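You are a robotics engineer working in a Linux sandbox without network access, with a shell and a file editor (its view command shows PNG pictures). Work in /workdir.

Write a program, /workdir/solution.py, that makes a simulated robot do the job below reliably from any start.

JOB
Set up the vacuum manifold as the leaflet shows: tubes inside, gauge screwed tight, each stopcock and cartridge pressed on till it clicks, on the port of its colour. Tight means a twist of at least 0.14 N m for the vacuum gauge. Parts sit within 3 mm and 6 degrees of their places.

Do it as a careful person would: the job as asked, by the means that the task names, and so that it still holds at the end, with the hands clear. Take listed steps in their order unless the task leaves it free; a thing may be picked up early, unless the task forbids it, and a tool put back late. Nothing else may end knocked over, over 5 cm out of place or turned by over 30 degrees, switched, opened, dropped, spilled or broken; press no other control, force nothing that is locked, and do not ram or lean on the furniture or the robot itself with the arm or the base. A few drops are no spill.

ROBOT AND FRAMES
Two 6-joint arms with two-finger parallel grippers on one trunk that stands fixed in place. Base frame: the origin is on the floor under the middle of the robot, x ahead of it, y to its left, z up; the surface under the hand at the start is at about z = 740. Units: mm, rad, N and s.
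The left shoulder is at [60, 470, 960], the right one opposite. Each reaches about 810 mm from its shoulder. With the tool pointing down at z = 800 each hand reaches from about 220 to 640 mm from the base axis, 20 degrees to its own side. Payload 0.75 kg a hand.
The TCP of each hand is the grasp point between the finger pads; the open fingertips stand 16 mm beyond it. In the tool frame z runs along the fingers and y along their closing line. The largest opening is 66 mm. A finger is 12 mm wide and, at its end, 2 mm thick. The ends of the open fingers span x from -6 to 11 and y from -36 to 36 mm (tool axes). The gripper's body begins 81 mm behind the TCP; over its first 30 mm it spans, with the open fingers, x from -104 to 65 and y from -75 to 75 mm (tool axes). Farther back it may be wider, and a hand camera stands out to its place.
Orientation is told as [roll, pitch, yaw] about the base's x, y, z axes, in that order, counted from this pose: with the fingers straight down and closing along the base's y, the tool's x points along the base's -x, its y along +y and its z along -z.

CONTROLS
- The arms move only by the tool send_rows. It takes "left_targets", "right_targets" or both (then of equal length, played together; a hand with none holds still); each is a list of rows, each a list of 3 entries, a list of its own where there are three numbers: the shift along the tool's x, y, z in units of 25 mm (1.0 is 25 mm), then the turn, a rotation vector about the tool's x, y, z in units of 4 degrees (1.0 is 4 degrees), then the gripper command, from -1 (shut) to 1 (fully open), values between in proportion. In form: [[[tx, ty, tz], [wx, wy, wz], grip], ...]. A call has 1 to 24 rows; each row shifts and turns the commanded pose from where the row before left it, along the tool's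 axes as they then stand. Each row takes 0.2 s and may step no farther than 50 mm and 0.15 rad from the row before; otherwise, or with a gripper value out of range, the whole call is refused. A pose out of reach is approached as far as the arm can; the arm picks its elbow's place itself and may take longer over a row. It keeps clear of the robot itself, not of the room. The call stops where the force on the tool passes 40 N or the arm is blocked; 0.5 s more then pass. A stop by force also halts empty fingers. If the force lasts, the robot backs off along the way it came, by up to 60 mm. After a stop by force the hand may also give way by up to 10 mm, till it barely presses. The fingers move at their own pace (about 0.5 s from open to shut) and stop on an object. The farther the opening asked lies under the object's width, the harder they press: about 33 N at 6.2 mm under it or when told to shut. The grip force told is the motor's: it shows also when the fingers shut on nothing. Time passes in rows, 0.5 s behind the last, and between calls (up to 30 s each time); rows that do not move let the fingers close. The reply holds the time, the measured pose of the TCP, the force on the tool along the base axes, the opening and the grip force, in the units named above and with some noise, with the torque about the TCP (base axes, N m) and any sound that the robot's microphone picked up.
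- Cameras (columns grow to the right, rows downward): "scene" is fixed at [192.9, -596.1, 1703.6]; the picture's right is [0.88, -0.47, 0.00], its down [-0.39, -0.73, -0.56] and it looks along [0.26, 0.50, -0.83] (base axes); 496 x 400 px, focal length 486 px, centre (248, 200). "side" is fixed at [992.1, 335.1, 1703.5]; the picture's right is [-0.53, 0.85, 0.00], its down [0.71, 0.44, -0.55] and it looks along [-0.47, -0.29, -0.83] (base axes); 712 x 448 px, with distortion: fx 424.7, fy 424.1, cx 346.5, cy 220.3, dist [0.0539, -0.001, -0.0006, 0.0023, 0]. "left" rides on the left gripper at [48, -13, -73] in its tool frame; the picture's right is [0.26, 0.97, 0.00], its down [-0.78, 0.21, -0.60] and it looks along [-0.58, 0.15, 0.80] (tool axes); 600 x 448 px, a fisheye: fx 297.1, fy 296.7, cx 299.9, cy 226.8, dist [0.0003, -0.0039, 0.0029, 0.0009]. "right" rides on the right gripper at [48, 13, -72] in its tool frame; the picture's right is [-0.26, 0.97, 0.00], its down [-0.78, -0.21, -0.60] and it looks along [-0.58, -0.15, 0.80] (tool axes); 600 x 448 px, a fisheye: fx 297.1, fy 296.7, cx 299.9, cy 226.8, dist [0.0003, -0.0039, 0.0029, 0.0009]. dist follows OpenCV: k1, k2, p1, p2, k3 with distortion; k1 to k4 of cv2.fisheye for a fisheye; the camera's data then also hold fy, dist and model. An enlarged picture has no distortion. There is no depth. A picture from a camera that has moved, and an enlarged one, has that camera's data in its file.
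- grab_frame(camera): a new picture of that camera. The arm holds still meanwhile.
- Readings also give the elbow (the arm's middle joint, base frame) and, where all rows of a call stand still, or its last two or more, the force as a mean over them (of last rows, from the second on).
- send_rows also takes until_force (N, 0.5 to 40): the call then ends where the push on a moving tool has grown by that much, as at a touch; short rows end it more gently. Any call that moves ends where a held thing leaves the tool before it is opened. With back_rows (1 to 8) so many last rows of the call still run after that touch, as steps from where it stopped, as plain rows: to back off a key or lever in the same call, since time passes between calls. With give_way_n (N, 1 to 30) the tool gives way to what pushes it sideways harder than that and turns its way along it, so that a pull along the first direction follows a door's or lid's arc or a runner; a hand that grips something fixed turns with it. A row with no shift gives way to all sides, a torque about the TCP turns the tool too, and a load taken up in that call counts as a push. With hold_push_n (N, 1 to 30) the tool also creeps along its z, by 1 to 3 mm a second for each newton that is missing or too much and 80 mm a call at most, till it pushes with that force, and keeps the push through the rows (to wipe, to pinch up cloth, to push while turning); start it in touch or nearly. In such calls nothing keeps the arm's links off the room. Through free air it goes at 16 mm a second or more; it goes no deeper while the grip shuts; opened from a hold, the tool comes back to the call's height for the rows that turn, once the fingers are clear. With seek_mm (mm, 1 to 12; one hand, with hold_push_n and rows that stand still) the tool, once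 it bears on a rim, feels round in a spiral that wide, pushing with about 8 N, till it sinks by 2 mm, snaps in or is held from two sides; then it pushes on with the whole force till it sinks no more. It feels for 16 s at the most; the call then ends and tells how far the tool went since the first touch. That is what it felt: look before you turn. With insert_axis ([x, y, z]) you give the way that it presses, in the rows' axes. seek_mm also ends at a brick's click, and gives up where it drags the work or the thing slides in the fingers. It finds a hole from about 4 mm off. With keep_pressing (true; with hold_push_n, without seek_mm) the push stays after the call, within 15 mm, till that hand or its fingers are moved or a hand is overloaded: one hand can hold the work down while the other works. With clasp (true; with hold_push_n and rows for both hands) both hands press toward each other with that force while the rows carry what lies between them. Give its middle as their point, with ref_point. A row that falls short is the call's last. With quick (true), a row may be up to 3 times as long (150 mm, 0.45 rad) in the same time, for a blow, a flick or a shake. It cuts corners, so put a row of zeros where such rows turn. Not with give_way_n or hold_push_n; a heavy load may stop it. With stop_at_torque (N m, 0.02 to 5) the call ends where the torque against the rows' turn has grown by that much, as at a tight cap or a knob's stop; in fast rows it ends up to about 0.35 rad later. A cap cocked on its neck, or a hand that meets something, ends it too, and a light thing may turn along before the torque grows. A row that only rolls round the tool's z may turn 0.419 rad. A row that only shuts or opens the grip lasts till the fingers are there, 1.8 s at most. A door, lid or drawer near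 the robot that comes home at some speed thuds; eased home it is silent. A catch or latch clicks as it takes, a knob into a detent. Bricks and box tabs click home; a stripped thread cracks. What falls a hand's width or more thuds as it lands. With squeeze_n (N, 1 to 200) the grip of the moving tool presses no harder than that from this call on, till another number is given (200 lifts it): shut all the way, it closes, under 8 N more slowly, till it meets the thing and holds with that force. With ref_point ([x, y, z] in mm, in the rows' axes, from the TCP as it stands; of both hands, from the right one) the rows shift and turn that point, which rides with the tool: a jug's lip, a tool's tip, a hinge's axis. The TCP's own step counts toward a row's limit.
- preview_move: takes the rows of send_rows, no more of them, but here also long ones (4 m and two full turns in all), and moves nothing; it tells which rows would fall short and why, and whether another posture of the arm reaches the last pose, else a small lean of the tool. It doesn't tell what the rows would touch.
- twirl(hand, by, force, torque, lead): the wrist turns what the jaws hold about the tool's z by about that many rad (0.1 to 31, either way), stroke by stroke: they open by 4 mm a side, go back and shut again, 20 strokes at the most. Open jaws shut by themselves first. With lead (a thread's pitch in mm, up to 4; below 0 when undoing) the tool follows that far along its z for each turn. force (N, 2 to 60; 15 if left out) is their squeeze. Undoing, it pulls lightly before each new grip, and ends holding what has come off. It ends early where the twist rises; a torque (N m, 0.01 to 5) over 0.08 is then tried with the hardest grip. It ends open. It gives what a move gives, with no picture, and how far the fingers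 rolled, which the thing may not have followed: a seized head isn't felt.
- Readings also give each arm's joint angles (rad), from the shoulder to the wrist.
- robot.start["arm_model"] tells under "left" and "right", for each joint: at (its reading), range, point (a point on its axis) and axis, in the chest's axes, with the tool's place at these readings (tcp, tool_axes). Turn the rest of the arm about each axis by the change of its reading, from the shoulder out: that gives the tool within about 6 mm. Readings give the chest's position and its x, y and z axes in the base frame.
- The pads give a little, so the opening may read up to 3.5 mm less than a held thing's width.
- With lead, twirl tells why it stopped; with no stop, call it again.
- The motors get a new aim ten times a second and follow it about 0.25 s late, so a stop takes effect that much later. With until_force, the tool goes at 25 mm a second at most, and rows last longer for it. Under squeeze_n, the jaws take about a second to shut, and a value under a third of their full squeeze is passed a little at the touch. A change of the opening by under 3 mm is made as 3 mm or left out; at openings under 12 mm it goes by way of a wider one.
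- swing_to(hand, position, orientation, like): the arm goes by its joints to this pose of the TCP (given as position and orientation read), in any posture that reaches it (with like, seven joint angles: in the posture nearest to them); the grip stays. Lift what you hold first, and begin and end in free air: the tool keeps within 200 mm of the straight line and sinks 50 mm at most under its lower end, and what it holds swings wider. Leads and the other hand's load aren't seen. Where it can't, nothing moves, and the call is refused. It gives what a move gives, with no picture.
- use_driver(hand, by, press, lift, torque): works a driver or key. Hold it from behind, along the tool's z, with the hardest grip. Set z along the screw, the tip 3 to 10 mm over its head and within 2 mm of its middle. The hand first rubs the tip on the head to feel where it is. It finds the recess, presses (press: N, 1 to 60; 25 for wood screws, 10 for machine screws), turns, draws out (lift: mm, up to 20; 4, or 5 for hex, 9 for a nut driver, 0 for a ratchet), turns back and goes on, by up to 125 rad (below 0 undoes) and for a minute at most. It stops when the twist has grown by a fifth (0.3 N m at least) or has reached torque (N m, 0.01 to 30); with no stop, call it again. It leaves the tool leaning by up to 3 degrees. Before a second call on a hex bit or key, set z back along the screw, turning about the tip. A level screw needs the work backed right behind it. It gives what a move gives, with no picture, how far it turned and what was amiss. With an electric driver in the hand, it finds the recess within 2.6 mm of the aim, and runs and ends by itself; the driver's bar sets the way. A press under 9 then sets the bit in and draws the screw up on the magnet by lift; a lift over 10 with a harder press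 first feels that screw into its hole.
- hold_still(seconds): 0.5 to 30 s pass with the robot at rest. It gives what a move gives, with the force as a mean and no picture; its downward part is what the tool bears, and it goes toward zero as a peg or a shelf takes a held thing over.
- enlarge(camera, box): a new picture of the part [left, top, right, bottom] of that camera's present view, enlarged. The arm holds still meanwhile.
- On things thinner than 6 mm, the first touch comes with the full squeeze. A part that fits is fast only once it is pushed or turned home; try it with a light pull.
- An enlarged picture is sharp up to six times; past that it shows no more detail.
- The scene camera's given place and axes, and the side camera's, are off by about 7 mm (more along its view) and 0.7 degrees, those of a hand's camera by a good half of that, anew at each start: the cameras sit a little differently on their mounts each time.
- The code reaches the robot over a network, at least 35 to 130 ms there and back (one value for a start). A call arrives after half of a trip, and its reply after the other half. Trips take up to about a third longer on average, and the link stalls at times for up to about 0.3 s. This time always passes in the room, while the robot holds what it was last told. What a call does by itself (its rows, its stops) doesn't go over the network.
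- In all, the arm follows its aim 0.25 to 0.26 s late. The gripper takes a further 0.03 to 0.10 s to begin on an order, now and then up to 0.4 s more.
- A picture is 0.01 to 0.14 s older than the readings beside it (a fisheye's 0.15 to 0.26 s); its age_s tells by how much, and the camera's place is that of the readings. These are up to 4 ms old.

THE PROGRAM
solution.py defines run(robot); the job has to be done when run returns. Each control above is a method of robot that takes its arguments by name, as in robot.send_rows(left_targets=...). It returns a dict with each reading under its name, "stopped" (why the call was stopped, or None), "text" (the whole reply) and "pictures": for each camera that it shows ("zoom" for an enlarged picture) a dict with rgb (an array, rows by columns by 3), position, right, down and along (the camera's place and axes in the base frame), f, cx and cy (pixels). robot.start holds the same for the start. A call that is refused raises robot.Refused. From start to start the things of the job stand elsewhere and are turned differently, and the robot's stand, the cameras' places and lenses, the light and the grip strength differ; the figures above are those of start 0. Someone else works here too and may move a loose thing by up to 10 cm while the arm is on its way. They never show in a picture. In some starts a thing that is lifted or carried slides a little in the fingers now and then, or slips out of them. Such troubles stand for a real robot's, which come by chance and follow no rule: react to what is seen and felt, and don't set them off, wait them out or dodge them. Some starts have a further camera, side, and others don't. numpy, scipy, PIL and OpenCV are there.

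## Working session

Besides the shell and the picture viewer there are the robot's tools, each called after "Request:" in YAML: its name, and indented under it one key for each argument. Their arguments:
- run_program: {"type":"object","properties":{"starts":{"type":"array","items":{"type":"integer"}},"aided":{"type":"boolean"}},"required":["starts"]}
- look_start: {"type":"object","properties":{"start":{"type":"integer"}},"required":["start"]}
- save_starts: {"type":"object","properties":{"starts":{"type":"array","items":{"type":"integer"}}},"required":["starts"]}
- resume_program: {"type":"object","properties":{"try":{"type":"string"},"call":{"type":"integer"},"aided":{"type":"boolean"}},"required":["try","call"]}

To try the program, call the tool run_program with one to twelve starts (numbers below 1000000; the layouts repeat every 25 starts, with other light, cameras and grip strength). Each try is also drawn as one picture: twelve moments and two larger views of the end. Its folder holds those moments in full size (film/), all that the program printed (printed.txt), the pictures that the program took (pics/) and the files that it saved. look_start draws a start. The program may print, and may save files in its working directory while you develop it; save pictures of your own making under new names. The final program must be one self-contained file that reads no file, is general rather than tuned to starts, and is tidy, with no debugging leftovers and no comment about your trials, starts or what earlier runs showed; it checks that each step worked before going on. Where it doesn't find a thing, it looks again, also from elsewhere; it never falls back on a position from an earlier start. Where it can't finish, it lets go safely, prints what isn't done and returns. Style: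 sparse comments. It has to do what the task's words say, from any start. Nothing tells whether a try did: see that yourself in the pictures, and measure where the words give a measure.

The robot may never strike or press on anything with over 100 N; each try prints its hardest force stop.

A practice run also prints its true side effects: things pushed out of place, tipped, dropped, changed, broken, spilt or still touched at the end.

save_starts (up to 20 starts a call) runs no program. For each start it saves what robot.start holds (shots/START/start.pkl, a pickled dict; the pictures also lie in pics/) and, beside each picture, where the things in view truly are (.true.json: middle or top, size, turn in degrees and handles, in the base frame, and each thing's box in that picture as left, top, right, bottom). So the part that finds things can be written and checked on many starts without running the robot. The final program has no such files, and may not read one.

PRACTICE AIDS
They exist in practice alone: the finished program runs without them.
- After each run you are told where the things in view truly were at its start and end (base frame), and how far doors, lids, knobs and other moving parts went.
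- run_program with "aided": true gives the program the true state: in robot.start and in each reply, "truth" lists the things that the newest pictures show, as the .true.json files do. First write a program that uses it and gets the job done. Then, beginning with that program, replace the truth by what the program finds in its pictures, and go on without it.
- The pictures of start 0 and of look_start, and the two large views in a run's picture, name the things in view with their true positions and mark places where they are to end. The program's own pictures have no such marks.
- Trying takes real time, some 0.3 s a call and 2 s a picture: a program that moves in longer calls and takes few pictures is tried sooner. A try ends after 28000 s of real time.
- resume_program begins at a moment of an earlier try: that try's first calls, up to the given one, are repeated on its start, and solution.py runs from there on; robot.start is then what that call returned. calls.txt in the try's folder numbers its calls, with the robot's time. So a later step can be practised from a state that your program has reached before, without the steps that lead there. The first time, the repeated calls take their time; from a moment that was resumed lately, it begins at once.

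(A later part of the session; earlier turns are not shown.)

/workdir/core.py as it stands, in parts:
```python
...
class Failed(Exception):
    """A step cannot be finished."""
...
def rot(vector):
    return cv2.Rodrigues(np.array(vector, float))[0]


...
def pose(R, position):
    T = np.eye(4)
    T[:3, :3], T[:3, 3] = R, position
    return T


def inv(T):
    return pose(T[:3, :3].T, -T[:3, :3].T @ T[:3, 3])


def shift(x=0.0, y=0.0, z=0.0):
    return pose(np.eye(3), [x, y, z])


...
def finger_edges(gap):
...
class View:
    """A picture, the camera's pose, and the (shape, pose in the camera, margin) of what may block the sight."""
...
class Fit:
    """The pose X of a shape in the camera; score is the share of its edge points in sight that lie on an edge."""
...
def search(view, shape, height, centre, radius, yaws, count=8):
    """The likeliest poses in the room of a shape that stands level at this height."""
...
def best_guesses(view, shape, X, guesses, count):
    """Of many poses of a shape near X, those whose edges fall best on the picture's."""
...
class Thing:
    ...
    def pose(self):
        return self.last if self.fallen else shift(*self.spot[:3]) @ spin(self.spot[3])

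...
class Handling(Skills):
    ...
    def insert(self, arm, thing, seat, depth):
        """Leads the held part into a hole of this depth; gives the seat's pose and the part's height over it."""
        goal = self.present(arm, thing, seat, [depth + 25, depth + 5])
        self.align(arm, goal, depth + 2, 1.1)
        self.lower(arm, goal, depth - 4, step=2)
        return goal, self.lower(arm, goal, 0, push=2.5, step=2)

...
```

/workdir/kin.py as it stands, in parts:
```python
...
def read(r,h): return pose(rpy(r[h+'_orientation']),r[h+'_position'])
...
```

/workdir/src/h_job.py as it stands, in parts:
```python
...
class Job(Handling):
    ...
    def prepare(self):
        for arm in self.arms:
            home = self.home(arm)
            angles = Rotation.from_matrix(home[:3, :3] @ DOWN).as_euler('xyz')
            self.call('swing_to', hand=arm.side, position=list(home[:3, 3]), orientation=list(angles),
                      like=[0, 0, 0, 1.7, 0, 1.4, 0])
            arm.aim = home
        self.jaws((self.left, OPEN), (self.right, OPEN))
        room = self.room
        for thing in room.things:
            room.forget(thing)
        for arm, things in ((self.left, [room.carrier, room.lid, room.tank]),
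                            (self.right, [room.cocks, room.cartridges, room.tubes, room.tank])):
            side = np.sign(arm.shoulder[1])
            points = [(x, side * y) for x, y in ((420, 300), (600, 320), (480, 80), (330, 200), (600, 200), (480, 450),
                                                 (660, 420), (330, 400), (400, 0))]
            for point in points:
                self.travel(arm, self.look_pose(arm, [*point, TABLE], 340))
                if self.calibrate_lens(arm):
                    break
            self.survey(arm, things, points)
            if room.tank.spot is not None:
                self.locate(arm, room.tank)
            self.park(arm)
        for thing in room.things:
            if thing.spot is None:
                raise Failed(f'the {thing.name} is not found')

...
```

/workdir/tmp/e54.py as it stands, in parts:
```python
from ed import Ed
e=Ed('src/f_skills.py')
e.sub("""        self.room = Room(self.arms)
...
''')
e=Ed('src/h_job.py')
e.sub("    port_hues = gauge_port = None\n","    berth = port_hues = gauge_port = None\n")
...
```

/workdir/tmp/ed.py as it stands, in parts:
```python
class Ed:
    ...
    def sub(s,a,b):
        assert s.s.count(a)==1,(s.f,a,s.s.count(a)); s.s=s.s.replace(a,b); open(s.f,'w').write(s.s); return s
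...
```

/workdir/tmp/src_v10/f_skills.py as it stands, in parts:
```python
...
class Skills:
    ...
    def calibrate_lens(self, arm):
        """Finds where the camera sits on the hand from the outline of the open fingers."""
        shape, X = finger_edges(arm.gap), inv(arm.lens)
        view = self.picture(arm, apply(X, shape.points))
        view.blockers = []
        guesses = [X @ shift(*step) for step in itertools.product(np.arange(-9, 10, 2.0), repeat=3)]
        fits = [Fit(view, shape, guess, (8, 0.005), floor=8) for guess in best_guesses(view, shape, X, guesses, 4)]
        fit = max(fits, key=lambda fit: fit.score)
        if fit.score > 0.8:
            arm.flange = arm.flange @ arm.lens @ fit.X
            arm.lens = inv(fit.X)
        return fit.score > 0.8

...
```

View /workdir/tmp/a.png

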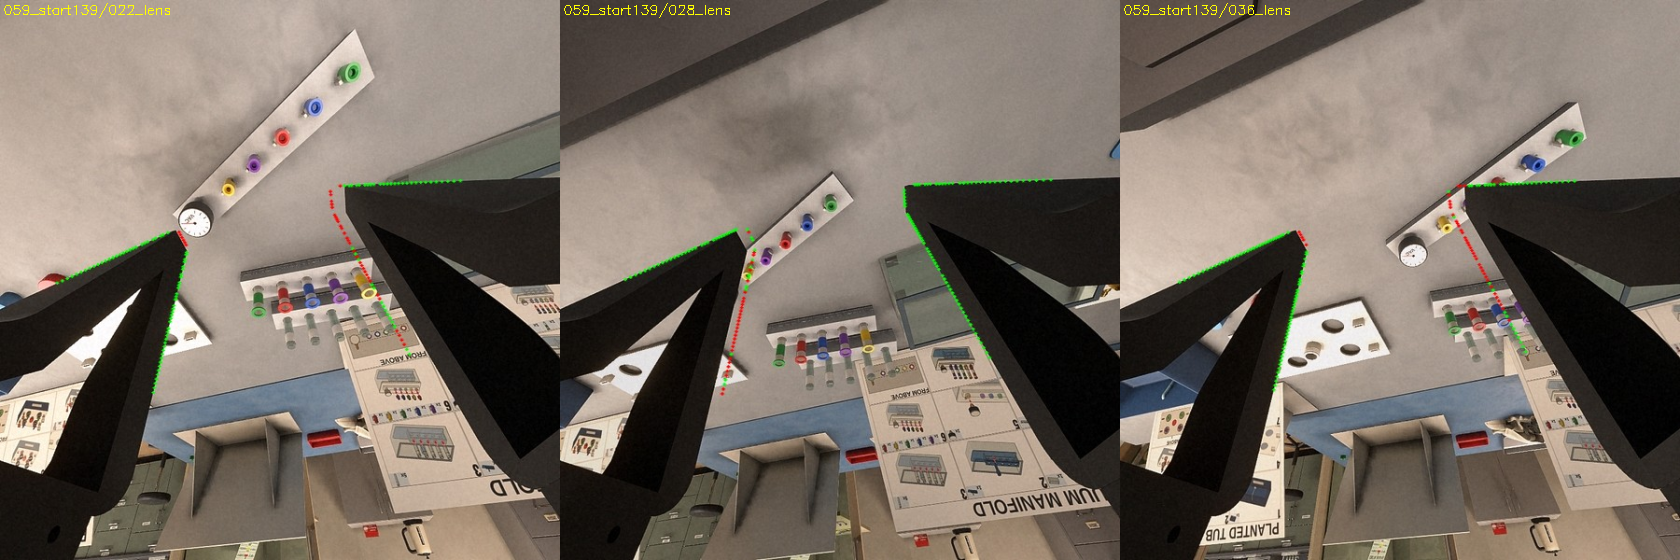

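```bash
cd /workdir && cat runs/059_start139/pics/027_zoom.json | head -c 700; echo; cat > tmp/lens.py <<'E'
import sys,glob,json,re,time; sys.path.insert(0,'/workdir')
from core import *
from PIL import Image
np.set_printoptions(precision=1,suppress=True)
rng=np.random.default_rng(0)
def load(f):
    d=json.load(open(f.replace('.png','.json'))); d['rgb']=np.array(Image.open(f).convert('RGB')); return d
def calib(view,lens,reach,step,n):
    shape,X=finger_edges(66.0),inv(lens)
    guesses=[X@shift(*s) for s in itertools.product(np.arange(-reach,reach+1,step),repeat=3)]
    fit=max([Fit(view,shape,g,(8,0.005),floor=8) for g in best_guesses(view,shape,X,guesses,n)],key=lambda f:f.score)
    return fit
res=[]
for d in sorted(glob.glob('runs/05[5-9]_*/log.txt')):
    L=open(d).read(); zs=sorted(glob.glob(d.replace('log.txt','pics/*zoom.png')))
    if not zs: continue
    for side,idx in(('left',0),('right',None)):
        m=re.search(r'\[(\d+)\] lens %s (\w+) ([\d.]+) \[(.*?)\] \[(.*?)\]'%side,L)
        if not m: continue
        found=np.array(m[4].split(),float); R=rot(np.radians(np.array(m[5].split(),float)))
        if idx is None:
            idx=len(re.findall(r'\] (lens|measure) ',L[:m.start()]))
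        view=View(load(zs[idx]))
        nominal=pose(R,np.array([48,13.3*(1 if side=='right' else -1),-73.5]))
        out=[]
        for k in range(3):
            start=nominal if k==0 else pose(R@rot(rng.normal(0,.004,3)),found+rng.choice([-1,1],3)*rng.uniform(8,17,3))
            t=time.time(); f=calib(view,start,18,2.0,8); out.append((round(f.score,2),round(np.linalg.norm(inv(f.X)[:3,3]-found),1)))
            if m[2]=='False' and k==0: print(d,inv(f.X)[:3,3],f.score,time.time()-t); found=inv(f.X)[:3,3]
        if min(o[0] for o in out)<.9 or max(o[1] for o in out)>1.5: print(d,side,m[3],found,[(float(a),float(b)) for a,b in out])
        res.append(out)
print(len(res))
E
python3 tmp/lens.py
```

```text
{"position": [309.0, -271.8, 1059.4], "right": [0.2573, 0.9664, -0.0032], "down": [0.776, -0.2046, 0.5966], "along": [0.5758, -0.156, -0.8025], "f": 245.4, "cx": 285.9, "cy": 292.4, "age_s": 0.182}
runs/059_start139/log.txt [ 35.2  12.3 -67.5] 0.9936305732484076 0.21546483039855957
runs/059_start139/log.txt right 0.72 [ 35.2  12.3 -67.5] [(0.99, 14.6), (1.0, 0.1), (0.99, 0.0)]
56
```

```bash
cd /workdir && PYTHONPATH=tmp python3 - <<'E'
from ed import Ed
Ed('src/f_skills.py').sub('''itertools.product(np.arange(-9, 10, 2.0), repeat=3)]
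        fits = [Fit(view, shape, guess, (8, 0.005), floor=8) for guess in best_guesses(view, shape, X, guesses, 4)]''','''itertools.product(np.arange(-20, 21, 2.0), repeat=3)]
        fits = [Fit(view, shape, guess, (8, 0.005), floor=8) for guess in best_guesses(view, shape, X, guesses, 8)]''')
Ed('src/h_job.py').sub('''                if self.calibrate_lens(arm):
                    break
''','''                if self.calibrate_lens(arm):
                    break
            else:
                raise Failed(f'the {arm.side} camera does not show the fingers')
''')
E
./build.sh; cp tmp/devsol.py solution.py; rm -rf runs/05[5-8]*/pics runs/05*/pk
```

```text
(no output)
```

Request:
run_program:
  starts: [139,140,141,142,143,144,145,146,147,148,149,150]
  aided: true

```text
start 139: the program ran to its end; ended at 1266 s after 675 calls; force stops 0; side effects: none; picture: runs/060_start139/film.png
truly, at the start (base frame, mm): manifold tank middle [498.0, 0.0, 793.0], turned -87.0 degrees; tube carrier middle [403.0, 314.0, 786.0], turned -114.0 degrees; manifold lid middle [628.0, 343.0, 763.0], turned -89.0 degrees; collection tube middle [656.0, -163.0, 787.0], turned -97.0 degrees; collection tube middle [652.0, -203.0, 787.0], turned -97.0 degrees; collection tube middle [647.0, -243.0, 787.0], turned -97.0 degrees; collection tube middle [643.0, -283.0, 787.0], turned -97.0 degrees; collection tube middle [638.0, -322.0, 787.0], turned -97.0 degrees; red stopcock middle [356.0, -253.0, 764.0], turned -68.0 degrees; red cartridge middle [558.0, -309.0, 782.0], turned -97.0 degrees; yellow stopcock middle [386.0, -327.0, 764.0], turned -68.0 degrees; yellow cartridge middle [572.0, -190.0, 782.0], turned -97.0 degrees; green stopcock middle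 [326.0, -179.0, 764.0], turned -68.0 degrees; green cartridge middle [553.0, -349.0, 782.0], turned -97.0 degrees; blue stopcock middle [341.0, -216.0, 764.0], turned -68.0 degrees; blue cartridge middle [563.0, -270.0, 782.0], turned -97.0 degrees
truly, at the end (base frame, mm): manifold tank middle [308.0, 9.0, 793.0], turned -85.0 degrees; tube carrier middle [309.0, 9.0, 794.0], turned -84.0 degrees; manifold lid middle [308.0, 10.0, 855.0], turned -85.0 degrees; collection tube middle [288.0, 72.0, 794.0], turned -12.0 degrees; collection tube middle [285.0, 107.0, 794.0], turned -6.0 degrees; red stopcock middle [284.0, 106.0, 887.0], turned -86.0 degrees; red cartridge middle [284.0, 108.0, 933.0], turned -115.0 degrees; yellow stopcock middle [288.0, 71.0, 887.0], turned -87.0 degrees; yellow cartridge middle [287.0, 73.0, 933.0], turned -103.0 degrees; green stopcock middle [291.0, 37.0, 887.0], turned -86.0 degrees; green cartridge middle [291.0, 38.0, 933.0], turned -25.0 degrees; blue stopcock middle [294.0, 2.0, 887.0], turned -85.0 degrees; blue cartridge middle [294.0, 3.0, 933.0], turned -63.0 degrees; purple stopcock middle [297.0, -33.0, 887.0], turned -85.0 degrees; purple cartridge middle [297.0, -31.0, 933.0], turned -53.0 degrees; vacuum gauge middle [302.0, -91.0, 891.0], turned 122.0 degrees
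JUDGE OK worst 2.6 mm 2 deg yaws [-1.0, -2.0, -1.0, 0.0, 0.0] calls 675

start 140: the program ran to its end; ended at 1242 s after 601 calls; force stops 0; side effects: none; picture: runs/060_start140/film.png
truly, at the start (base frame, mm): manifold tank middle [531.0, 49.0, 793.0], turned -108.0 degrees; tube carrier middle [455.0, 362.0, 786.0], turned -69.0 degrees; manifold lid middle [628.0, 361.0, 763.0], turned -93.0 degrees; collection tube middle [694.0, -260.0, 787.0], turned -106.0 degrees; collection tube middle [683.0, -298.0, 787.0], turned -106.0 degrees; collection tube middle [672.0, -337.0, 787.0], turned -106.0 degrees; collection tube middle [661.0, -375.0, 787.0], turned -106.0 degrees; collection tube middle [651.0, -414.0, 787.0], turned -106.0 degrees; red stopcock middle [382.0, -181.0, 764.0], turned -93.0 degrees; red cartridge middle [543.0, -385.0, 782.0], turned -91.0 degrees; yellow stopcock middle [379.0, -261.0, 764.0], turned -93.0 degrees; yellow cartridge middle [545.0, -265.0, 782.0], turned -91.0 degrees; green stopcock middle [386.0, -101.0, 764.0], turned -93.0 degrees; green cartridge middle [543.0, -425.0, 782.0], turned -91.0 degrees; blue stopcock middle [384.0, -141.0, 764.0], turned -93.0 degrees; blue cartridge middle [544.0, -345.0, 782.0], turned -91.0 degrees
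truly, at the end (base frame, mm): manifold tank middle [319.0, 78.0, 793.0], turned -80.0 degrees; tube carrier middle [319.0, 79.0, 794.0], turned -79.0 degrees; manifold lid middle [318.0, 79.0, 855.0], turned -80.0 degrees; collection tube middle [286.0, 175.0, 794.0], turned -48.0 degrees; red stopcock middle [285.0, 173.0, 887.0], turned -79.0 degrees; red cartridge middle [285.0, 175.0, 933.0], turned -110.0 degrees; yellow stopcock middle [292.0, 138.0, 887.0], turned -79.0 degrees; yellow cartridge middle [291.0, 140.0, 933.0], turned 9.0 degrees; green stopcock middle [298.0, 104.0, 887.0], turned -79.0 degrees; green cartridge middle [297.0, 106.0, 933.0], turned -71.0 degrees; blue stopcock middle [304.0, 69.0, 887.0], turned -80.0 degrees; blue cartridge middle [304.0, 71.0, 933.0], turned -80.0 degrees; purple stopcock middle [311.0, 35.0, 887.0], turned -79.0 degrees; purple cartridge middle [311.0, 37.0, 933.0], turned -90.0 degrees; vacuum gauge middle [321.0, -22.0, 891.0], turned 89.0 degrees; cartridge holder middle [542.0, -344.0, 754.0], turned -90.0 degrees
JUDGE OK worst 2.5 mm 2 deg yaws [1.0, 1.0, 1.0, 0.0, 1.0] calls 601

start 141: the program ran to its end; ended at 1178 s after 577 calls; force stops 0; side effects: none; picture: runs/060_start141/film.png
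truly, at the start (base frame, mm): manifold tank middle [499.0, 64.0, 793.0], turned -113.0 degrees; tube carrier middle [445.0, 381.0, 786.0], turned -81.0 degrees; manifold lid middle [622.0, 374.0, 763.0], turned -89.0 degrees; collection tube middle [649.0, -135.0, 787.0], turned -91.0 degrees; collection tube middle [649.0, -175.0, 787.0], turned -91.0 degrees; collection tube middle [648.0, -215.0, 787.0], turned -91.0 degrees; collection tube middle [648.0, -255.0, 787.0], turned -91.0 degrees; collection tube middle [647.0, -295.0, 787.0], turned -91.0 degrees; red stopcock middle [412.0, -272.0, 764.0], turned -99.0 degrees; red cartridge middle [582.0, -385.0, 782.0], turned -90.0 degrees; yellow stopcock middle [400.0, -351.0, 764.0], turned -99.0 degrees; yellow cartridge middle [582.0, -265.0, 782.0], turned -90.0 degrees; green stopcock middle [424.0, -193.0, 764.0], turned -99.0 degrees; green cartridge middle [581.0, -425.0, 782.0], turned -90.0 degrees; blue stopcock middle [418.0, -232.0, 764.0], turned -99.0 degrees; blue cartridge middle [582.0, -345.0, 782.0], turned -90.0 degrees
truly, at the end (base frame, mm): manifold tank middle [301.0, 10.0, 793.0], turned -91.0 degrees; tube carrier middle [300.0, 10.0, 794.0], turned -91.0 degrees; manifold lid middle [300.0, 11.0, 855.0], turned -91.0 degrees; collection tube middle [286.0, 75.0, 794.0], turned -1.0 degrees; collection tube middle [286.0, 111.0, 794.0], turned -16.0 degrees; red stopcock middle [287.0, 109.0, 887.0], turned -91.0 degrees; red cartridge middle [286.0, 111.0, 933.0], turned -111.0 degrees; yellow stopcock middle [286.0, 74.0, 887.0], turned -91.0 degrees; yellow cartridge middle [286.0, 76.0, 933.0], turned 9.0 degrees; green stopcock middle [286.0, 39.0, 887.0], turned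 -91.0 degrees; green cartridge middle [285.0, 41.0, 933.0], turned -9.0 degrees; blue stopcock middle [285.0, 4.0, 887.0], turned -91.0 degrees; blue cartridge middle [285.0, 6.0, 933.0], turned -70.0 degrees; purple stopcock middle [285.0, -31.0, 887.0], turned -91.0 degrees; purple cartridge middle [285.0, -29.0, 933.0], turned -51.0 degrees; vacuum gauge middle [284.0, -89.0, 891.0], turned 97.0 degrees
JUDGE OK worst 2.0 mm 1 deg yaws [0.0, 0.0, 0.0, 0.0, 0.0] calls 577

start 142: the program ran to its end; ended at 1203 s after 574 calls; force stops 0; side effects: none; picture: runs/060_start142/film.png
truly, at the start (base frame, mm): manifold tank middle [464.0, 48.0, 793.0], turned -64.0 degrees; tube carrier middle [460.0, 379.0, 786.0], turned -74.0 degrees; manifold lid middle [626.0, 366.0, 763.0], turned -87.0 degrees; collection tube middle [656.0, -113.0, 787.0], turned -89.0 degrees; collection tube middle [657.0, -153.0, 787.0], turned -89.0 degrees; collection tube middle [658.0, -193.0, 787.0], turned -89.0 degrees; collection tube middle [658.0, -232.0, 787.0], turned -89.0 degrees; collection tube middle [659.0, -272.0, 787.0], turned -89.0 degrees; red stopcock middle [351.0, -227.0, 764.0], turned -67.0 degrees; red cartridge middle [579.0, -302.0, 782.0], turned -77.0 degrees; yellow stopcock middle [382.0, -301.0, 764.0], turned -67.0 degrees; yellow cartridge middle [551.0, -185.0, 782.0], turned -77.0 degrees; green stopcock middle [320.0, -153.0, 764.0], turned -67.0 degrees; green cartridge middle [588.0, -341.0, 782.0], turned -77.0 degrees; blue stopcock middle [336.0, -190.0, 764.0], turned -67.0 degrees; blue cartridge middle [570.0, -263.0, 782.0], turned -77.0 degrees
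truly, at the end (base frame, mm): manifold tank middle [352.0, 27.0, 793.0], turned -60.0 degrees; tube carrier middle [352.0, 27.0, 794.0], turned -61.0 degrees; manifold lid middle [351.0, 26.0, 855.0], turned -61.0 degrees; collection tube middle [360.0, -15.0, 794.0], turned 20.0 degrees; collection tube middle [342.0, 16.0, 794.0], turned -91.0 degrees; collection tube middle [306.0, 77.0, 794.0], turned -77.0 degrees; collection tube middle [291.0, 107.0, 794.0], turned -11.0 degrees; red stopcock middle [290.0, 104.0, 887.0], turned -62.0 degrees; red cartridge middle [289.0, 106.0, 933.0], turned -110.0 degrees; yellow stopcock middle [307.0, 74.0, 887.0], turned -62.0 degrees; yellow cartridge middle [306.0, 75.0, 933.0], turned 9.0 degrees; green stopcock middle [324.0, 43.0, 887.0], turned -61.0 degrees; green cartridge middle [323.0, 45.0, 933.0], turned -22.0 degrees; blue stopcock middle [341.0, 13.0, 887.0], turned -61.0 degrees; blue cartridge middle [340.0, 14.0, 933.0], turned -50.0 degrees; purple stopcock middle [358.0, -18.0, 887.0], turned -62.0 degrees
JUDGE OK worst 2.4 mm 2 deg yaws [-2.0, -2.0, -1.0, -1.0, -2.0] calls 574

start 143: the program ran to its end; ended at 1220 s after 600 calls; force stops 0; side effects: none; picture: runs/060_start143/film.png
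truly, at the start (base frame, mm): manifold tank middle [510.0, 26.0, 793.0], turned -84.0 degrees; tube carrier middle [454.0, 321.0, 786.0], turned -70.0 degrees; manifold lid middle [635.0, 360.0, 763.0], turned -90.0 degrees; collection tube middle [662.0, -242.0, 787.0], turned -69.0 degrees; collection tube middle [676.0, -280.0, 787.0], turned -69.0 degrees; collection tube middle [690.0, -317.0, 787.0], turned -69.0 degrees; collection tube middle [704.0, -355.0, 787.0], turned -69.0 degrees; collection tube middle [718.0, -392.0, 787.0], turned -69.0 degrees; red stopcock middle [375.0, -286.0, 764.0], turned -61.0 degrees; red cartridge middle [551.0, -291.0, 782.0], turned -91.0 degrees; yellow stopcock middle [414.0, -356.0, 764.0], turned -61.0 degrees; yellow cartridge middle [554.0, -171.0, 782.0], turned -91.0 degrees; green stopcock middle [337.0, -215.0, 764.0], turned -61.0 degrees; green cartridge middle [550.0, -331.0, 782.0], turned -91.0 degrees; blue stopcock middle [356.0, -251.0, 764.0], turned -61.0 degrees; blue cartridge middle [552.0, -251.0, 782.0], turned -91.0 degrees
truly, at the end (base frame, mm): manifold tank middle [329.0, 13.0, 793.0], turned -80.0 degrees; tube carrier middle [331.0, 12.0, 794.0], turned -79.0 degrees; manifold lid middle [328.0, 13.0, 855.0], turned -80.0 degrees; collection tube middle [304.0, 74.0, 794.0], turned 31.0 degrees; collection tube middle [298.0, 108.0, 794.0], turned 46.0 degrees; red stopcock middle [297.0, 107.0, 887.0], turned -81.0 degrees; red cartridge middle [296.0, 109.0, 933.0], turned -111.0 degrees; yellow stopcock middle [303.0, 73.0, 887.0], turned -82.0 degrees; yellow cartridge middle [302.0, 74.0, 933.0], turned -99.0 degrees; green stopcock middle [309.0, 38.0, 887.0], turned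 -81.0 degrees; green cartridge middle [308.0, 40.0, 934.0], turned -50.0 degrees; blue stopcock middle [315.0, 4.0, 887.0], turned -81.0 degrees; blue cartridge middle [315.0, 6.0, 933.0], turned -81.0 degrees; purple stopcock middle [321.0, -31.0, 887.0], turned -81.0 degrees; purple cartridge middle [321.0, -29.0, 933.0], turned -42.0 degrees; vacuum gauge middle [331.0, -88.0, 891.0], turned 134.0 degrees
JUDGE OK worst 3.0 mm 2 deg yaws [-1.0, -2.0, -1.0, -1.0, -1.0] calls 600

start 144: the program ran to its end; ended at 1248 s after 620 calls; force stops 0; side effects: none; picture: runs/060_start144/film.png
truly, at the start (base frame, mm): manifold tank middle [519.0, 52.0, 793.0], turned -106.0 degrees; tube carrier middle [443.0, 358.0, 786.0], turned -96.0 degrees; manifold lid middle [628.0, 363.0, 763.0], turned -88.0 degrees; collection tube middle [652.0, -153.0, 787.0], turned -96.0 degrees; collection tube middle [648.0, -192.0, 787.0], turned -96.0 degrees; collection tube middle [643.0, -232.0, 787.0], turned -96.0 degrees; collection tube middle [639.0, -272.0, 787.0], turned -96.0 degrees; collection tube middle [635.0, -312.0, 787.0], turned -96.0 degrees; red stopcock middle [464.0, -241.0, 764.0], turned -87.0 degrees; red cartridge middle [543.0, -324.0, 782.0], turned -91.0 degrees; yellow stopcock middle [468.0, -321.0, 764.0], turned -87.0 degrees; yellow cartridge middle [544.0, -204.0, 782.0], turned -91.0 degrees; green stopcock middle [460.0, -161.0, 764.0], turned -87.0 degrees; green cartridge middle [542.0, -364.0, 782.0], turned -91.0 degrees; blue stopcock middle [462.0, -201.0, 764.0], turned -87.0 degrees; blue cartridge middle [543.0, -284.0, 782.0], turned -91.0 degrees
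truly, at the end (base frame, mm): manifold tank middle [314.0, 8.0, 793.0], turned -90.0 degrees; tube carrier middle [314.0, 8.0, 794.0], turned -90.0 degrees; manifold lid middle [313.0, 7.0, 855.0], turned -90.0 degrees; collection tube middle [299.0, 74.0, 794.0], turned -13.0 degrees; collection tube middle [300.0, 109.0, 794.0], turned -34.0 degrees; red cartridge middle [299.0, 107.0, 933.0], turned -110.0 degrees; yellow stopcock middle [298.0, 70.0, 887.0], turned -92.0 degrees; yellow cartridge middle [298.0, 72.0, 933.0], turned -78.0 degrees; green stopcock middle [298.0, 35.0, 887.0], turned -92.0 degrees; green cartridge middle [298.0, 37.0, 933.0], turned 0.0 degrees; blue stopcock middle [298.0, 0.0, 887.0], turned -91.0 degrees; blue cartridge middle [298.0, 2.0, 933.0], turned -81.0 degrees; purple stopcock middle [297.0, -35.0, 887.0], turned -91.0 degrees; purple cartridge middle [297.0, -33.0, 933.0], turned -81.0 degrees; vacuum gauge middle [297.0, -93.0, 891.0], turned 105.0 degrees; valve holder middle [461.0, -271.0, 748.0], turned -87.0 degrees
Trying again: the tube carrier has slipped out of the fingers
JUDGE OK worst 2.3 mm 2 deg yaws [-2.0, -2.0, -2.0, -1.0, -1.0] calls 620

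start 145: the program ran to its end; ended at 2007 s after 1046 calls; force stops 0; side effects: none; picture: runs/060_start145/film.png
truly, at the start (base frame, mm): manifold tank middle [525.0, 44.0, 793.0], turned -80.0 degrees; tube carrier middle [457.0, 372.0, 786.0], turned -106.0 degrees; manifold lid middle [635.0, 360.0, 763.0], turned -90.0 degrees; collection tube middle [677.0, -227.0, 787.0], turned -95.0 degrees; collection tube middle [674.0, -267.0, 787.0], turned -95.0 degrees; collection tube middle [671.0, -307.0, 787.0], turned -95.0 degrees; collection tube middle [668.0, -347.0, 787.0], turned -95.0 degrees; collection tube middle [665.0, -387.0, 787.0], turned -95.0 degrees; red stopcock middle [376.0, -268.0, 764.0], turned -85.0 degrees; red cartridge middle [556.0, -347.0, 782.0], turned -101.0 degrees; yellow stopcock middle [383.0, -347.0, 764.0], turned -85.0 degrees; yellow cartridge middle [578.0, -229.0, 782.0], turned -101.0 degrees; green stopcock middle [370.0, -188.0, 764.0], turned -85.0 degrees; green cartridge middle [548.0, -387.0, 782.0], turned -101.0 degrees; blue stopcock middle [373.0, -228.0, 764.0], turned -85.0 degrees; blue cartridge middle [563.0, -308.0, 782.0], turned -101.0 degrees
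truly, at the end (base frame, mm): manifold tank middle [316.0, 12.0, 793.0], turned -80.0 degrees; tube carrier middle [316.0, 11.0, 794.0], turned -80.0 degrees; manifold lid middle [316.0, 13.0, 855.0], turned -80.0 degrees; collection tube middle [284.0, 107.0, 794.0], turned 9.0 degrees; collection tube middle [290.0, 73.0, 794.0], turned -9.0 degrees; red stopcock middle [284.0, 107.0, 887.0], turned -80.0 degrees; red cartridge middle [284.0, 109.0, 933.0], turned -110.0 degrees; yellow stopcock middle [290.0, 72.0, 887.0], turned -82.0 degrees; yellow cartridge middle [290.0, 74.0, 933.0], turned -94.0 degrees; green stopcock middle [296.0, 38.0, 887.0], turned -80.0 degrees; green cartridge middle [295.0, 40.0, 933.0], turned -81.0 degrees; blue stopcock middle [302.0, 3.0, 887.0], turned -80.0 degrees; blue cartridge middle [302.0, 5.0, 933.0], turned -96.0 degrees; purple stopcock middle [308.0, -31.0, 887.0], turned -81.0 degrees; purple cartridge middle [308.0, -30.0, 933.0], turned -80.0 degrees; vacuum gauge middle [318.0, -89.0, 891.0], turned 104.0 degrees
Trying again: the tank cannot be drawn near
Trying again: the tank cannot be drawn near
Trying again: the tank cannot be drawn near
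Trying again: the tank cannot be drawn near
JUDGE OK worst 1.6 mm 2 deg yaws [0.0, -2.0, 0.0, 0.0, -1.0] calls 1046

start 146: the program ran to its end; ended at 1181 s after 590 calls; force stops 0; side effects: none; picture: runs/060_start146/film.png
truly, at the start (base frame, mm): manifold tank middle [478.0, 69.0, 793.0], turned -75.0 degrees; tube carrier middle [443.0, 374.0, 786.0], turned -88.0 degrees; manifold lid middle [629.0, 363.0, 763.0], turned -88.0 degrees; collection tube middle [693.0, -248.0, 787.0], turned -108.0 degrees; collection tube middle [680.0, -286.0, 787.0], turned -108.0 degrees; collection tube middle [668.0, -324.0, 787.0], turned -108.0 degrees; collection tube middle [655.0, -362.0, 787.0], turned -108.0 degrees; collection tube middle [642.0, -400.0, 787.0], turned -108.0 degrees; red stopcock middle [400.0, -282.0, 764.0], turned -104.0 degrees; red cartridge middle [569.0, -275.0, 782.0], turned -92.0 degrees; yellow stopcock middle [381.0, -360.0, 764.0], turned -104.0 degrees; yellow cartridge middle [574.0, -155.0, 782.0], turned -92.0 degrees; green stopcock middle [418.0, -204.0, 764.0], turned -104.0 degrees; green cartridge middle [568.0, -315.0, 782.0], turned -92.0 degrees; blue stopcock middle [409.0, -243.0, 764.0], turned -104.0 degrees; blue cartridge middle [571.0, -235.0, 782.0], turned -92.0 degrees
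truly, at the end (base frame, mm): manifold tank middle [332.0, 21.0, 793.0], turned -75.0 degrees; tube carrier middle [333.0, 20.0, 794.0], turned -75.0 degrees; manifold lid middle [331.0, 21.0, 855.0], turned -75.0 degrees; collection tube middle [293.0, 113.0, 794.0], turned -35.0 degrees; red stopcock middle [292.0, 113.0, 887.0], turned -75.0 degrees; red cartridge middle [292.0, 114.0, 933.0], turned -115.0 degrees; yellow stopcock middle [301.0, 79.0, 887.0], turned -75.0 degrees; yellow cartridge middle [300.0, 80.0, 933.0], turned -104.0 degrees; green stopcock middle [310.0, 45.0, 887.0], turned -75.0 degrees; green cartridge middle [309.0, 47.0, 933.0], turned -65.0 degrees; blue stopcock middle [319.0, 11.0, 887.0], turned -75.0 degrees; blue cartridge middle [318.0, 13.0, 933.0], turned -64.0 degrees; purple stopcock middle [328.0, -23.0, 887.0], turned -75.0 degrees; purple cartridge middle [327.0, -21.0, 933.0], turned -55.0 degrees; vacuum gauge middle [342.0, -79.0, 891.0], turned 96.0 degrees; valve holder middle [391.0, -310.0, 748.0], turned -103.0 degrees
JUDGE OK worst 1.9 mm 0 deg yaws [0.0, 0.0, 0.0, 0.0, 0.0] calls 590

start 147: the program ran to its end; ended at 1231 s after 610 calls; force stops 0; side effects: none; picture: runs/060_start147/film.png
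truly, at the start (base frame, mm): manifold tank middle [528.0, 58.0, 793.0], turned -74.0 degrees; tube carrier middle [436.0, 342.0, 786.0], turned -96.0 degrees; manifold lid middle [642.0, 392.0, 763.0], turned -87.0 degrees; collection tube middle [663.0, -259.0, 787.0], turned -92.0 degrees; collection tube middle [662.0, -299.0, 787.0], turned -92.0 degrees; collection tube middle [661.0, -339.0, 787.0], turned -92.0 degrees; collection tube middle [659.0, -379.0, 787.0], turned -92.0 degrees; collection tube middle [658.0, -419.0, 787.0], turned -92.0 degrees; red stopcock middle [410.0, -273.0, 764.0], turned -108.0 degrees; red cartridge middle [568.0, -325.0, 782.0], turned -98.0 degrees; yellow stopcock middle [385.0, -349.0, 764.0], turned -108.0 degrees; yellow cartridge middle [584.0, -206.0, 782.0], turned -98.0 degrees; green stopcock middle [434.0, -197.0, 764.0], turned -108.0 degrees; green cartridge middle [562.0, -365.0, 782.0], turned -98.0 degrees; blue stopcock middle [422.0, -235.0, 764.0], turned -108.0 degrees; blue cartridge middle [573.0, -286.0, 782.0], turned -98.0 degrees
truly, at the end (base frame, mm): manifold tank middle [335.0, 18.0, 793.0], turned -75.0 degrees; tube carrier middle [335.0, 18.0, 794.0], turned -75.0 degrees; manifold lid middle [334.0, 17.0, 855.0], turned -75.0 degrees; collection tube middle [294.0, 111.0, 794.0], turned -3.0 degrees; red stopcock middle [294.0, 108.0, 887.0], turned -75.0 degrees; red cartridge middle [293.0, 110.0, 933.0], turned -115.0 degrees; yellow stopcock middle [303.0, 75.0, 887.0], turned -75.0 degrees; yellow cartridge middle [303.0, 76.0, 933.0], turned -105.0 degrees; green stopcock middle [312.0, 41.0, 887.0], turned -75.0 degrees; green cartridge middle [312.0, 43.0, 933.0], turned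 -46.0 degrees; blue stopcock middle [321.0, 7.0, 887.0], turned -75.0 degrees; blue cartridge middle [321.0, 9.0, 933.0], turned -75.0 degrees; purple stopcock middle [330.0, -27.0, 887.0], turned -74.0 degrees; purple cartridge middle [330.0, -25.0, 933.0], turned -54.0 degrees; vacuum gauge middle [345.0, -83.0, 891.0], turned 84.0 degrees; valve holder middle [400.0, -302.0, 748.0], turned -108.0 degrees
JUDGE OK worst 1.8 mm 1 deg yaws [0.0, 0.0, 0.0, 0.0, 1.0] calls 610

start 148: the program ran to its end; ended at 1175 s after 574 calls; force stops 0; side effects: none; picture: runs/060_start148/film.png
truly, at the start (base frame, mm): manifold tank middle [478.0, 72.0, 793.0], turned -69.0 degrees; tube carrier middle [443.0, 359.0, 786.0], turned -94.0 degrees; manifold lid middle [627.0, 375.0, 763.0], turned -92.0 degrees; collection tube middle [662.0, -246.0, 787.0], turned -67.0 degrees; collection tube middle [677.0, -283.0, 787.0], turned -67.0 degrees; collection tube middle [693.0, -320.0, 787.0], turned -67.0 degrees; collection tube middle [708.0, -357.0, 787.0], turned -67.0 degrees; collection tube middle [724.0, -394.0, 787.0], turned -67.0 degrees; red stopcock middle [383.0, -283.0, 764.0], turned -116.0 degrees; red cartridge middle [583.0, -297.0, 782.0], turned -86.0 degrees; yellow stopcock middle [348.0, -355.0, 764.0], turned -116.0 degrees; yellow cartridge middle [573.0, -178.0, 782.0], turned -86.0 degrees; green stopcock middle [418.0, -211.0, 764.0], turned -116.0 degrees; green cartridge middle [586.0, -337.0, 782.0], turned -86.0 degrees; blue stopcock middle [401.0, -247.0, 764.0], turned -116.0 degrees; blue cartridge middle [579.0, -257.0, 782.0], turned -86.0 degrees
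truly, at the end (base frame, mm): manifold tank middle [357.0, 30.0, 793.0], turned -61.0 degrees; tube carrier middle [357.0, 30.0, 794.0], turned -60.0 degrees; manifold lid middle [356.0, 29.0, 855.0], turned -61.0 degrees; collection tube middle [364.0, -12.0, 794.0], turned 39.0 degrees; collection tube middle [347.0, 18.0, 794.0], turned -49.0 degrees; collection tube middle [312.0, 79.0, 794.0], turned -48.0 degrees; collection tube middle [294.0, 111.0, 794.0], turned 47.0 degrees; red stopcock middle [295.0, 107.0, 887.0], turned -60.0 degrees; red cartridge middle [294.0, 109.0, 933.0], turned -110.0 degrees; yellow stopcock middle [312.0, 77.0, 887.0], turned -61.0 degrees; yellow cartridge middle [311.0, 78.0, 933.0], turned -100.0 degrees; green stopcock middle [329.0, 46.0, 887.0], turned -61.0 degrees; green cartridge middle [328.0, 48.0, 933.0], turned 0.0 degrees; blue stopcock middle [346.0, 16.0, 887.0], turned -60.0 degrees; blue cartridge middle [346.0, 17.0, 933.0], turned -50.0 degrees; purple stopcock middle [364.0, -15.0, 887.0], turned -61.0 degrees
JUDGE OK worst 2.1 mm 1 deg yaws [1.0, 0.0, 0.0, 1.0, 0.0] calls 574

start 149: the program ran to its end; ended at 1219 s after 610 calls; force stops 0; side effects: none; picture: runs/060_start149/film.png
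truly, at the start (base frame, mm): manifold tank middle [509.0, 47.0, 793.0], turned -93.0 degrees; tube carrier middle [428.0, 326.0, 786.0], turned -102.0 degrees; manifold lid middle [622.0, 361.0, 763.0], turned -92.0 degrees; collection tube middle [737.0, -236.0, 787.0], turned -124.0 degrees; collection tube middle [715.0, -269.0, 787.0], turned -124.0 degrees; collection tube middle [693.0, -303.0, 787.0], turned -124.0 degrees; collection tube middle [671.0, -336.0, 787.0], turned -124.0 degrees; collection tube middle [648.0, -369.0, 787.0], turned -124.0 degrees; red stopcock middle [380.0, -207.0, 764.0], turned -66.0 degrees; red cartridge middle [561.0, -336.0, 782.0], turned -93.0 degrees; yellow stopcock middle [413.0, -280.0, 764.0], turned -66.0 degrees; yellow cartridge middle [568.0, -216.0, 782.0], turned -93.0 degrees; green stopcock middle [348.0, -134.0, 764.0], turned -66.0 degrees; green cartridge middle [559.0, -376.0, 782.0], turned -93.0 degrees; blue stopcock middle [364.0, -170.0, 764.0], turned -66.0 degrees; blue cartridge middle [564.0, -296.0, 782.0], turned -93.0 degrees
truly, at the end (base frame, mm): manifold tank middle [372.0, 28.0, 793.0], turned -61.0 degrees; tube carrier middle [372.0, 29.0, 794.0], turned -61.0 degrees; manifold lid middle [372.0, 29.0, 855.0], turned -61.0 degrees; collection tube middle [378.0, -14.0, 794.0], turned 1.0 degrees; collection tube middle [360.0, 17.0, 794.0], turned -108.0 degrees; collection tube middle [343.0, 48.0, 794.0], turned -106.0 degrees; collection tube middle [328.0, 78.0, 794.0], turned -90.0 degrees; collection tube middle [310.0, 109.0, 794.0], turned -51.0 degrees; red stopcock middle [311.0, 108.0, 887.0], turned -62.0 degrees; red cartridge middle [311.0, 109.0, 933.0],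 turned -111.0 degrees; yellow stopcock middle [328.0, 77.0, 887.0], turned -63.0 degrees; yellow cartridge middle [328.0, 79.0, 933.0], turned -99.0 degrees; green stopcock middle [345.0, 46.0, 887.0], turned -62.0 degrees; green cartridge middle [344.0, 48.0, 933.0], turned 10.0 degrees; blue stopcock middle [362.0, 16.0, 887.0], turned -62.0 degrees; blue cartridge middle [361.0, 17.0, 933.0], turned -61.0 degrees
JUDGE ('BAD', 3, ['vacuum gauge unseen', 'purple stopcock unseen', 'purple cartridge unseen']) worst 1.8 mm 2 deg yaws [-1.0, -2.0, -1.0, -1.0] calls 610

start 150: the program ran to its end; ended at 1214 s after 603 calls; force stops 0; side effects: none; picture: runs/060_start150/film.png
truly, at the start (base frame, mm): manifold tank middle [463.0, 67.0, 793.0], turned -68.0 degrees; tube carrier middle [404.0, 356.0, 786.0], turned -118.0 degrees; manifold lid middle [621.0, 362.0, 763.0], turned -88.0 degrees; collection tube middle [682.0, -258.0, 787.0], turned -104.0 degrees; collection tube middle [672.0, -297.0, 787.0], turned -104.0 degrees; collection tube middle [663.0, -336.0, 787.0], turned -104.0 degrees; collection tube middle [653.0, -375.0, 787.0], turned -104.0 degrees; collection tube middle [643.0, -414.0, 787.0], turned -104.0 degrees; red stopcock middle [357.0, -212.0, 764.0], turned -98.0 degrees; red cartridge middle [558.0, -243.0, 782.0], turned -89.0 degrees; yellow stopcock middle [346.0, -292.0, 764.0], turned -98.0 degrees; yellow cartridge middle [556.0, -123.0, 782.0], turned -89.0 degrees; green stopcock middle [368.0, -133.0, 764.0], turned -98.0 degrees; green cartridge middle [558.0, -283.0, 782.0], turned -89.0 degrees; blue stopcock middle [362.0, -173.0, 764.0], turned -98.0 degrees; blue cartridge middle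 [557.0, -203.0, 782.0], turned -89.0 degrees
truly, at the end (base frame, mm): manifold tank middle [346.0, 61.0, 793.0], turned -64.0 degrees; tube carrier middle [347.0, 60.0, 794.0], turned -64.0 degrees; manifold lid middle [347.0, 61.0, 855.0], turned -64.0 degrees; collection tube middle [290.0, 143.0, 794.0], turned 26.0 degrees; red stopcock middle [290.0, 142.0, 887.0], turned -64.0 degrees; red cartridge middle [290.0, 144.0, 933.0], turned -114.0 degrees; yellow stopcock middle [306.0, 111.0, 887.0], turned -65.0 degrees; yellow cartridge middle [305.0, 113.0, 933.0], turned -114.0 degrees; green stopcock middle [321.0, 79.0, 887.0], turned -65.0 degrees; green cartridge middle [319.0, 82.0, 933.0], turned -65.0 degrees; blue stopcock middle [336.0, 48.0, 887.0], turned -64.0 degrees; blue cartridge middle [336.0, 50.0, 933.0], turned -53.0 degrees; purple stopcock middle [352.0, 17.0, 887.0], turned -64.0 degrees; purple cartridge middle [353.0, 18.0, 933.0], turned -44.0 degrees; vacuum gauge middle [377.0, -36.0, 891.0], turned 85.0 degrees; valve holder middle [350.0, -244.0, 748.0], turned -98.0 degrees
JUDGE OK worst 3.0 mm 3 deg yaws [0.0, -1.0, -1.0, 0.0, 0.0] calls 603
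```

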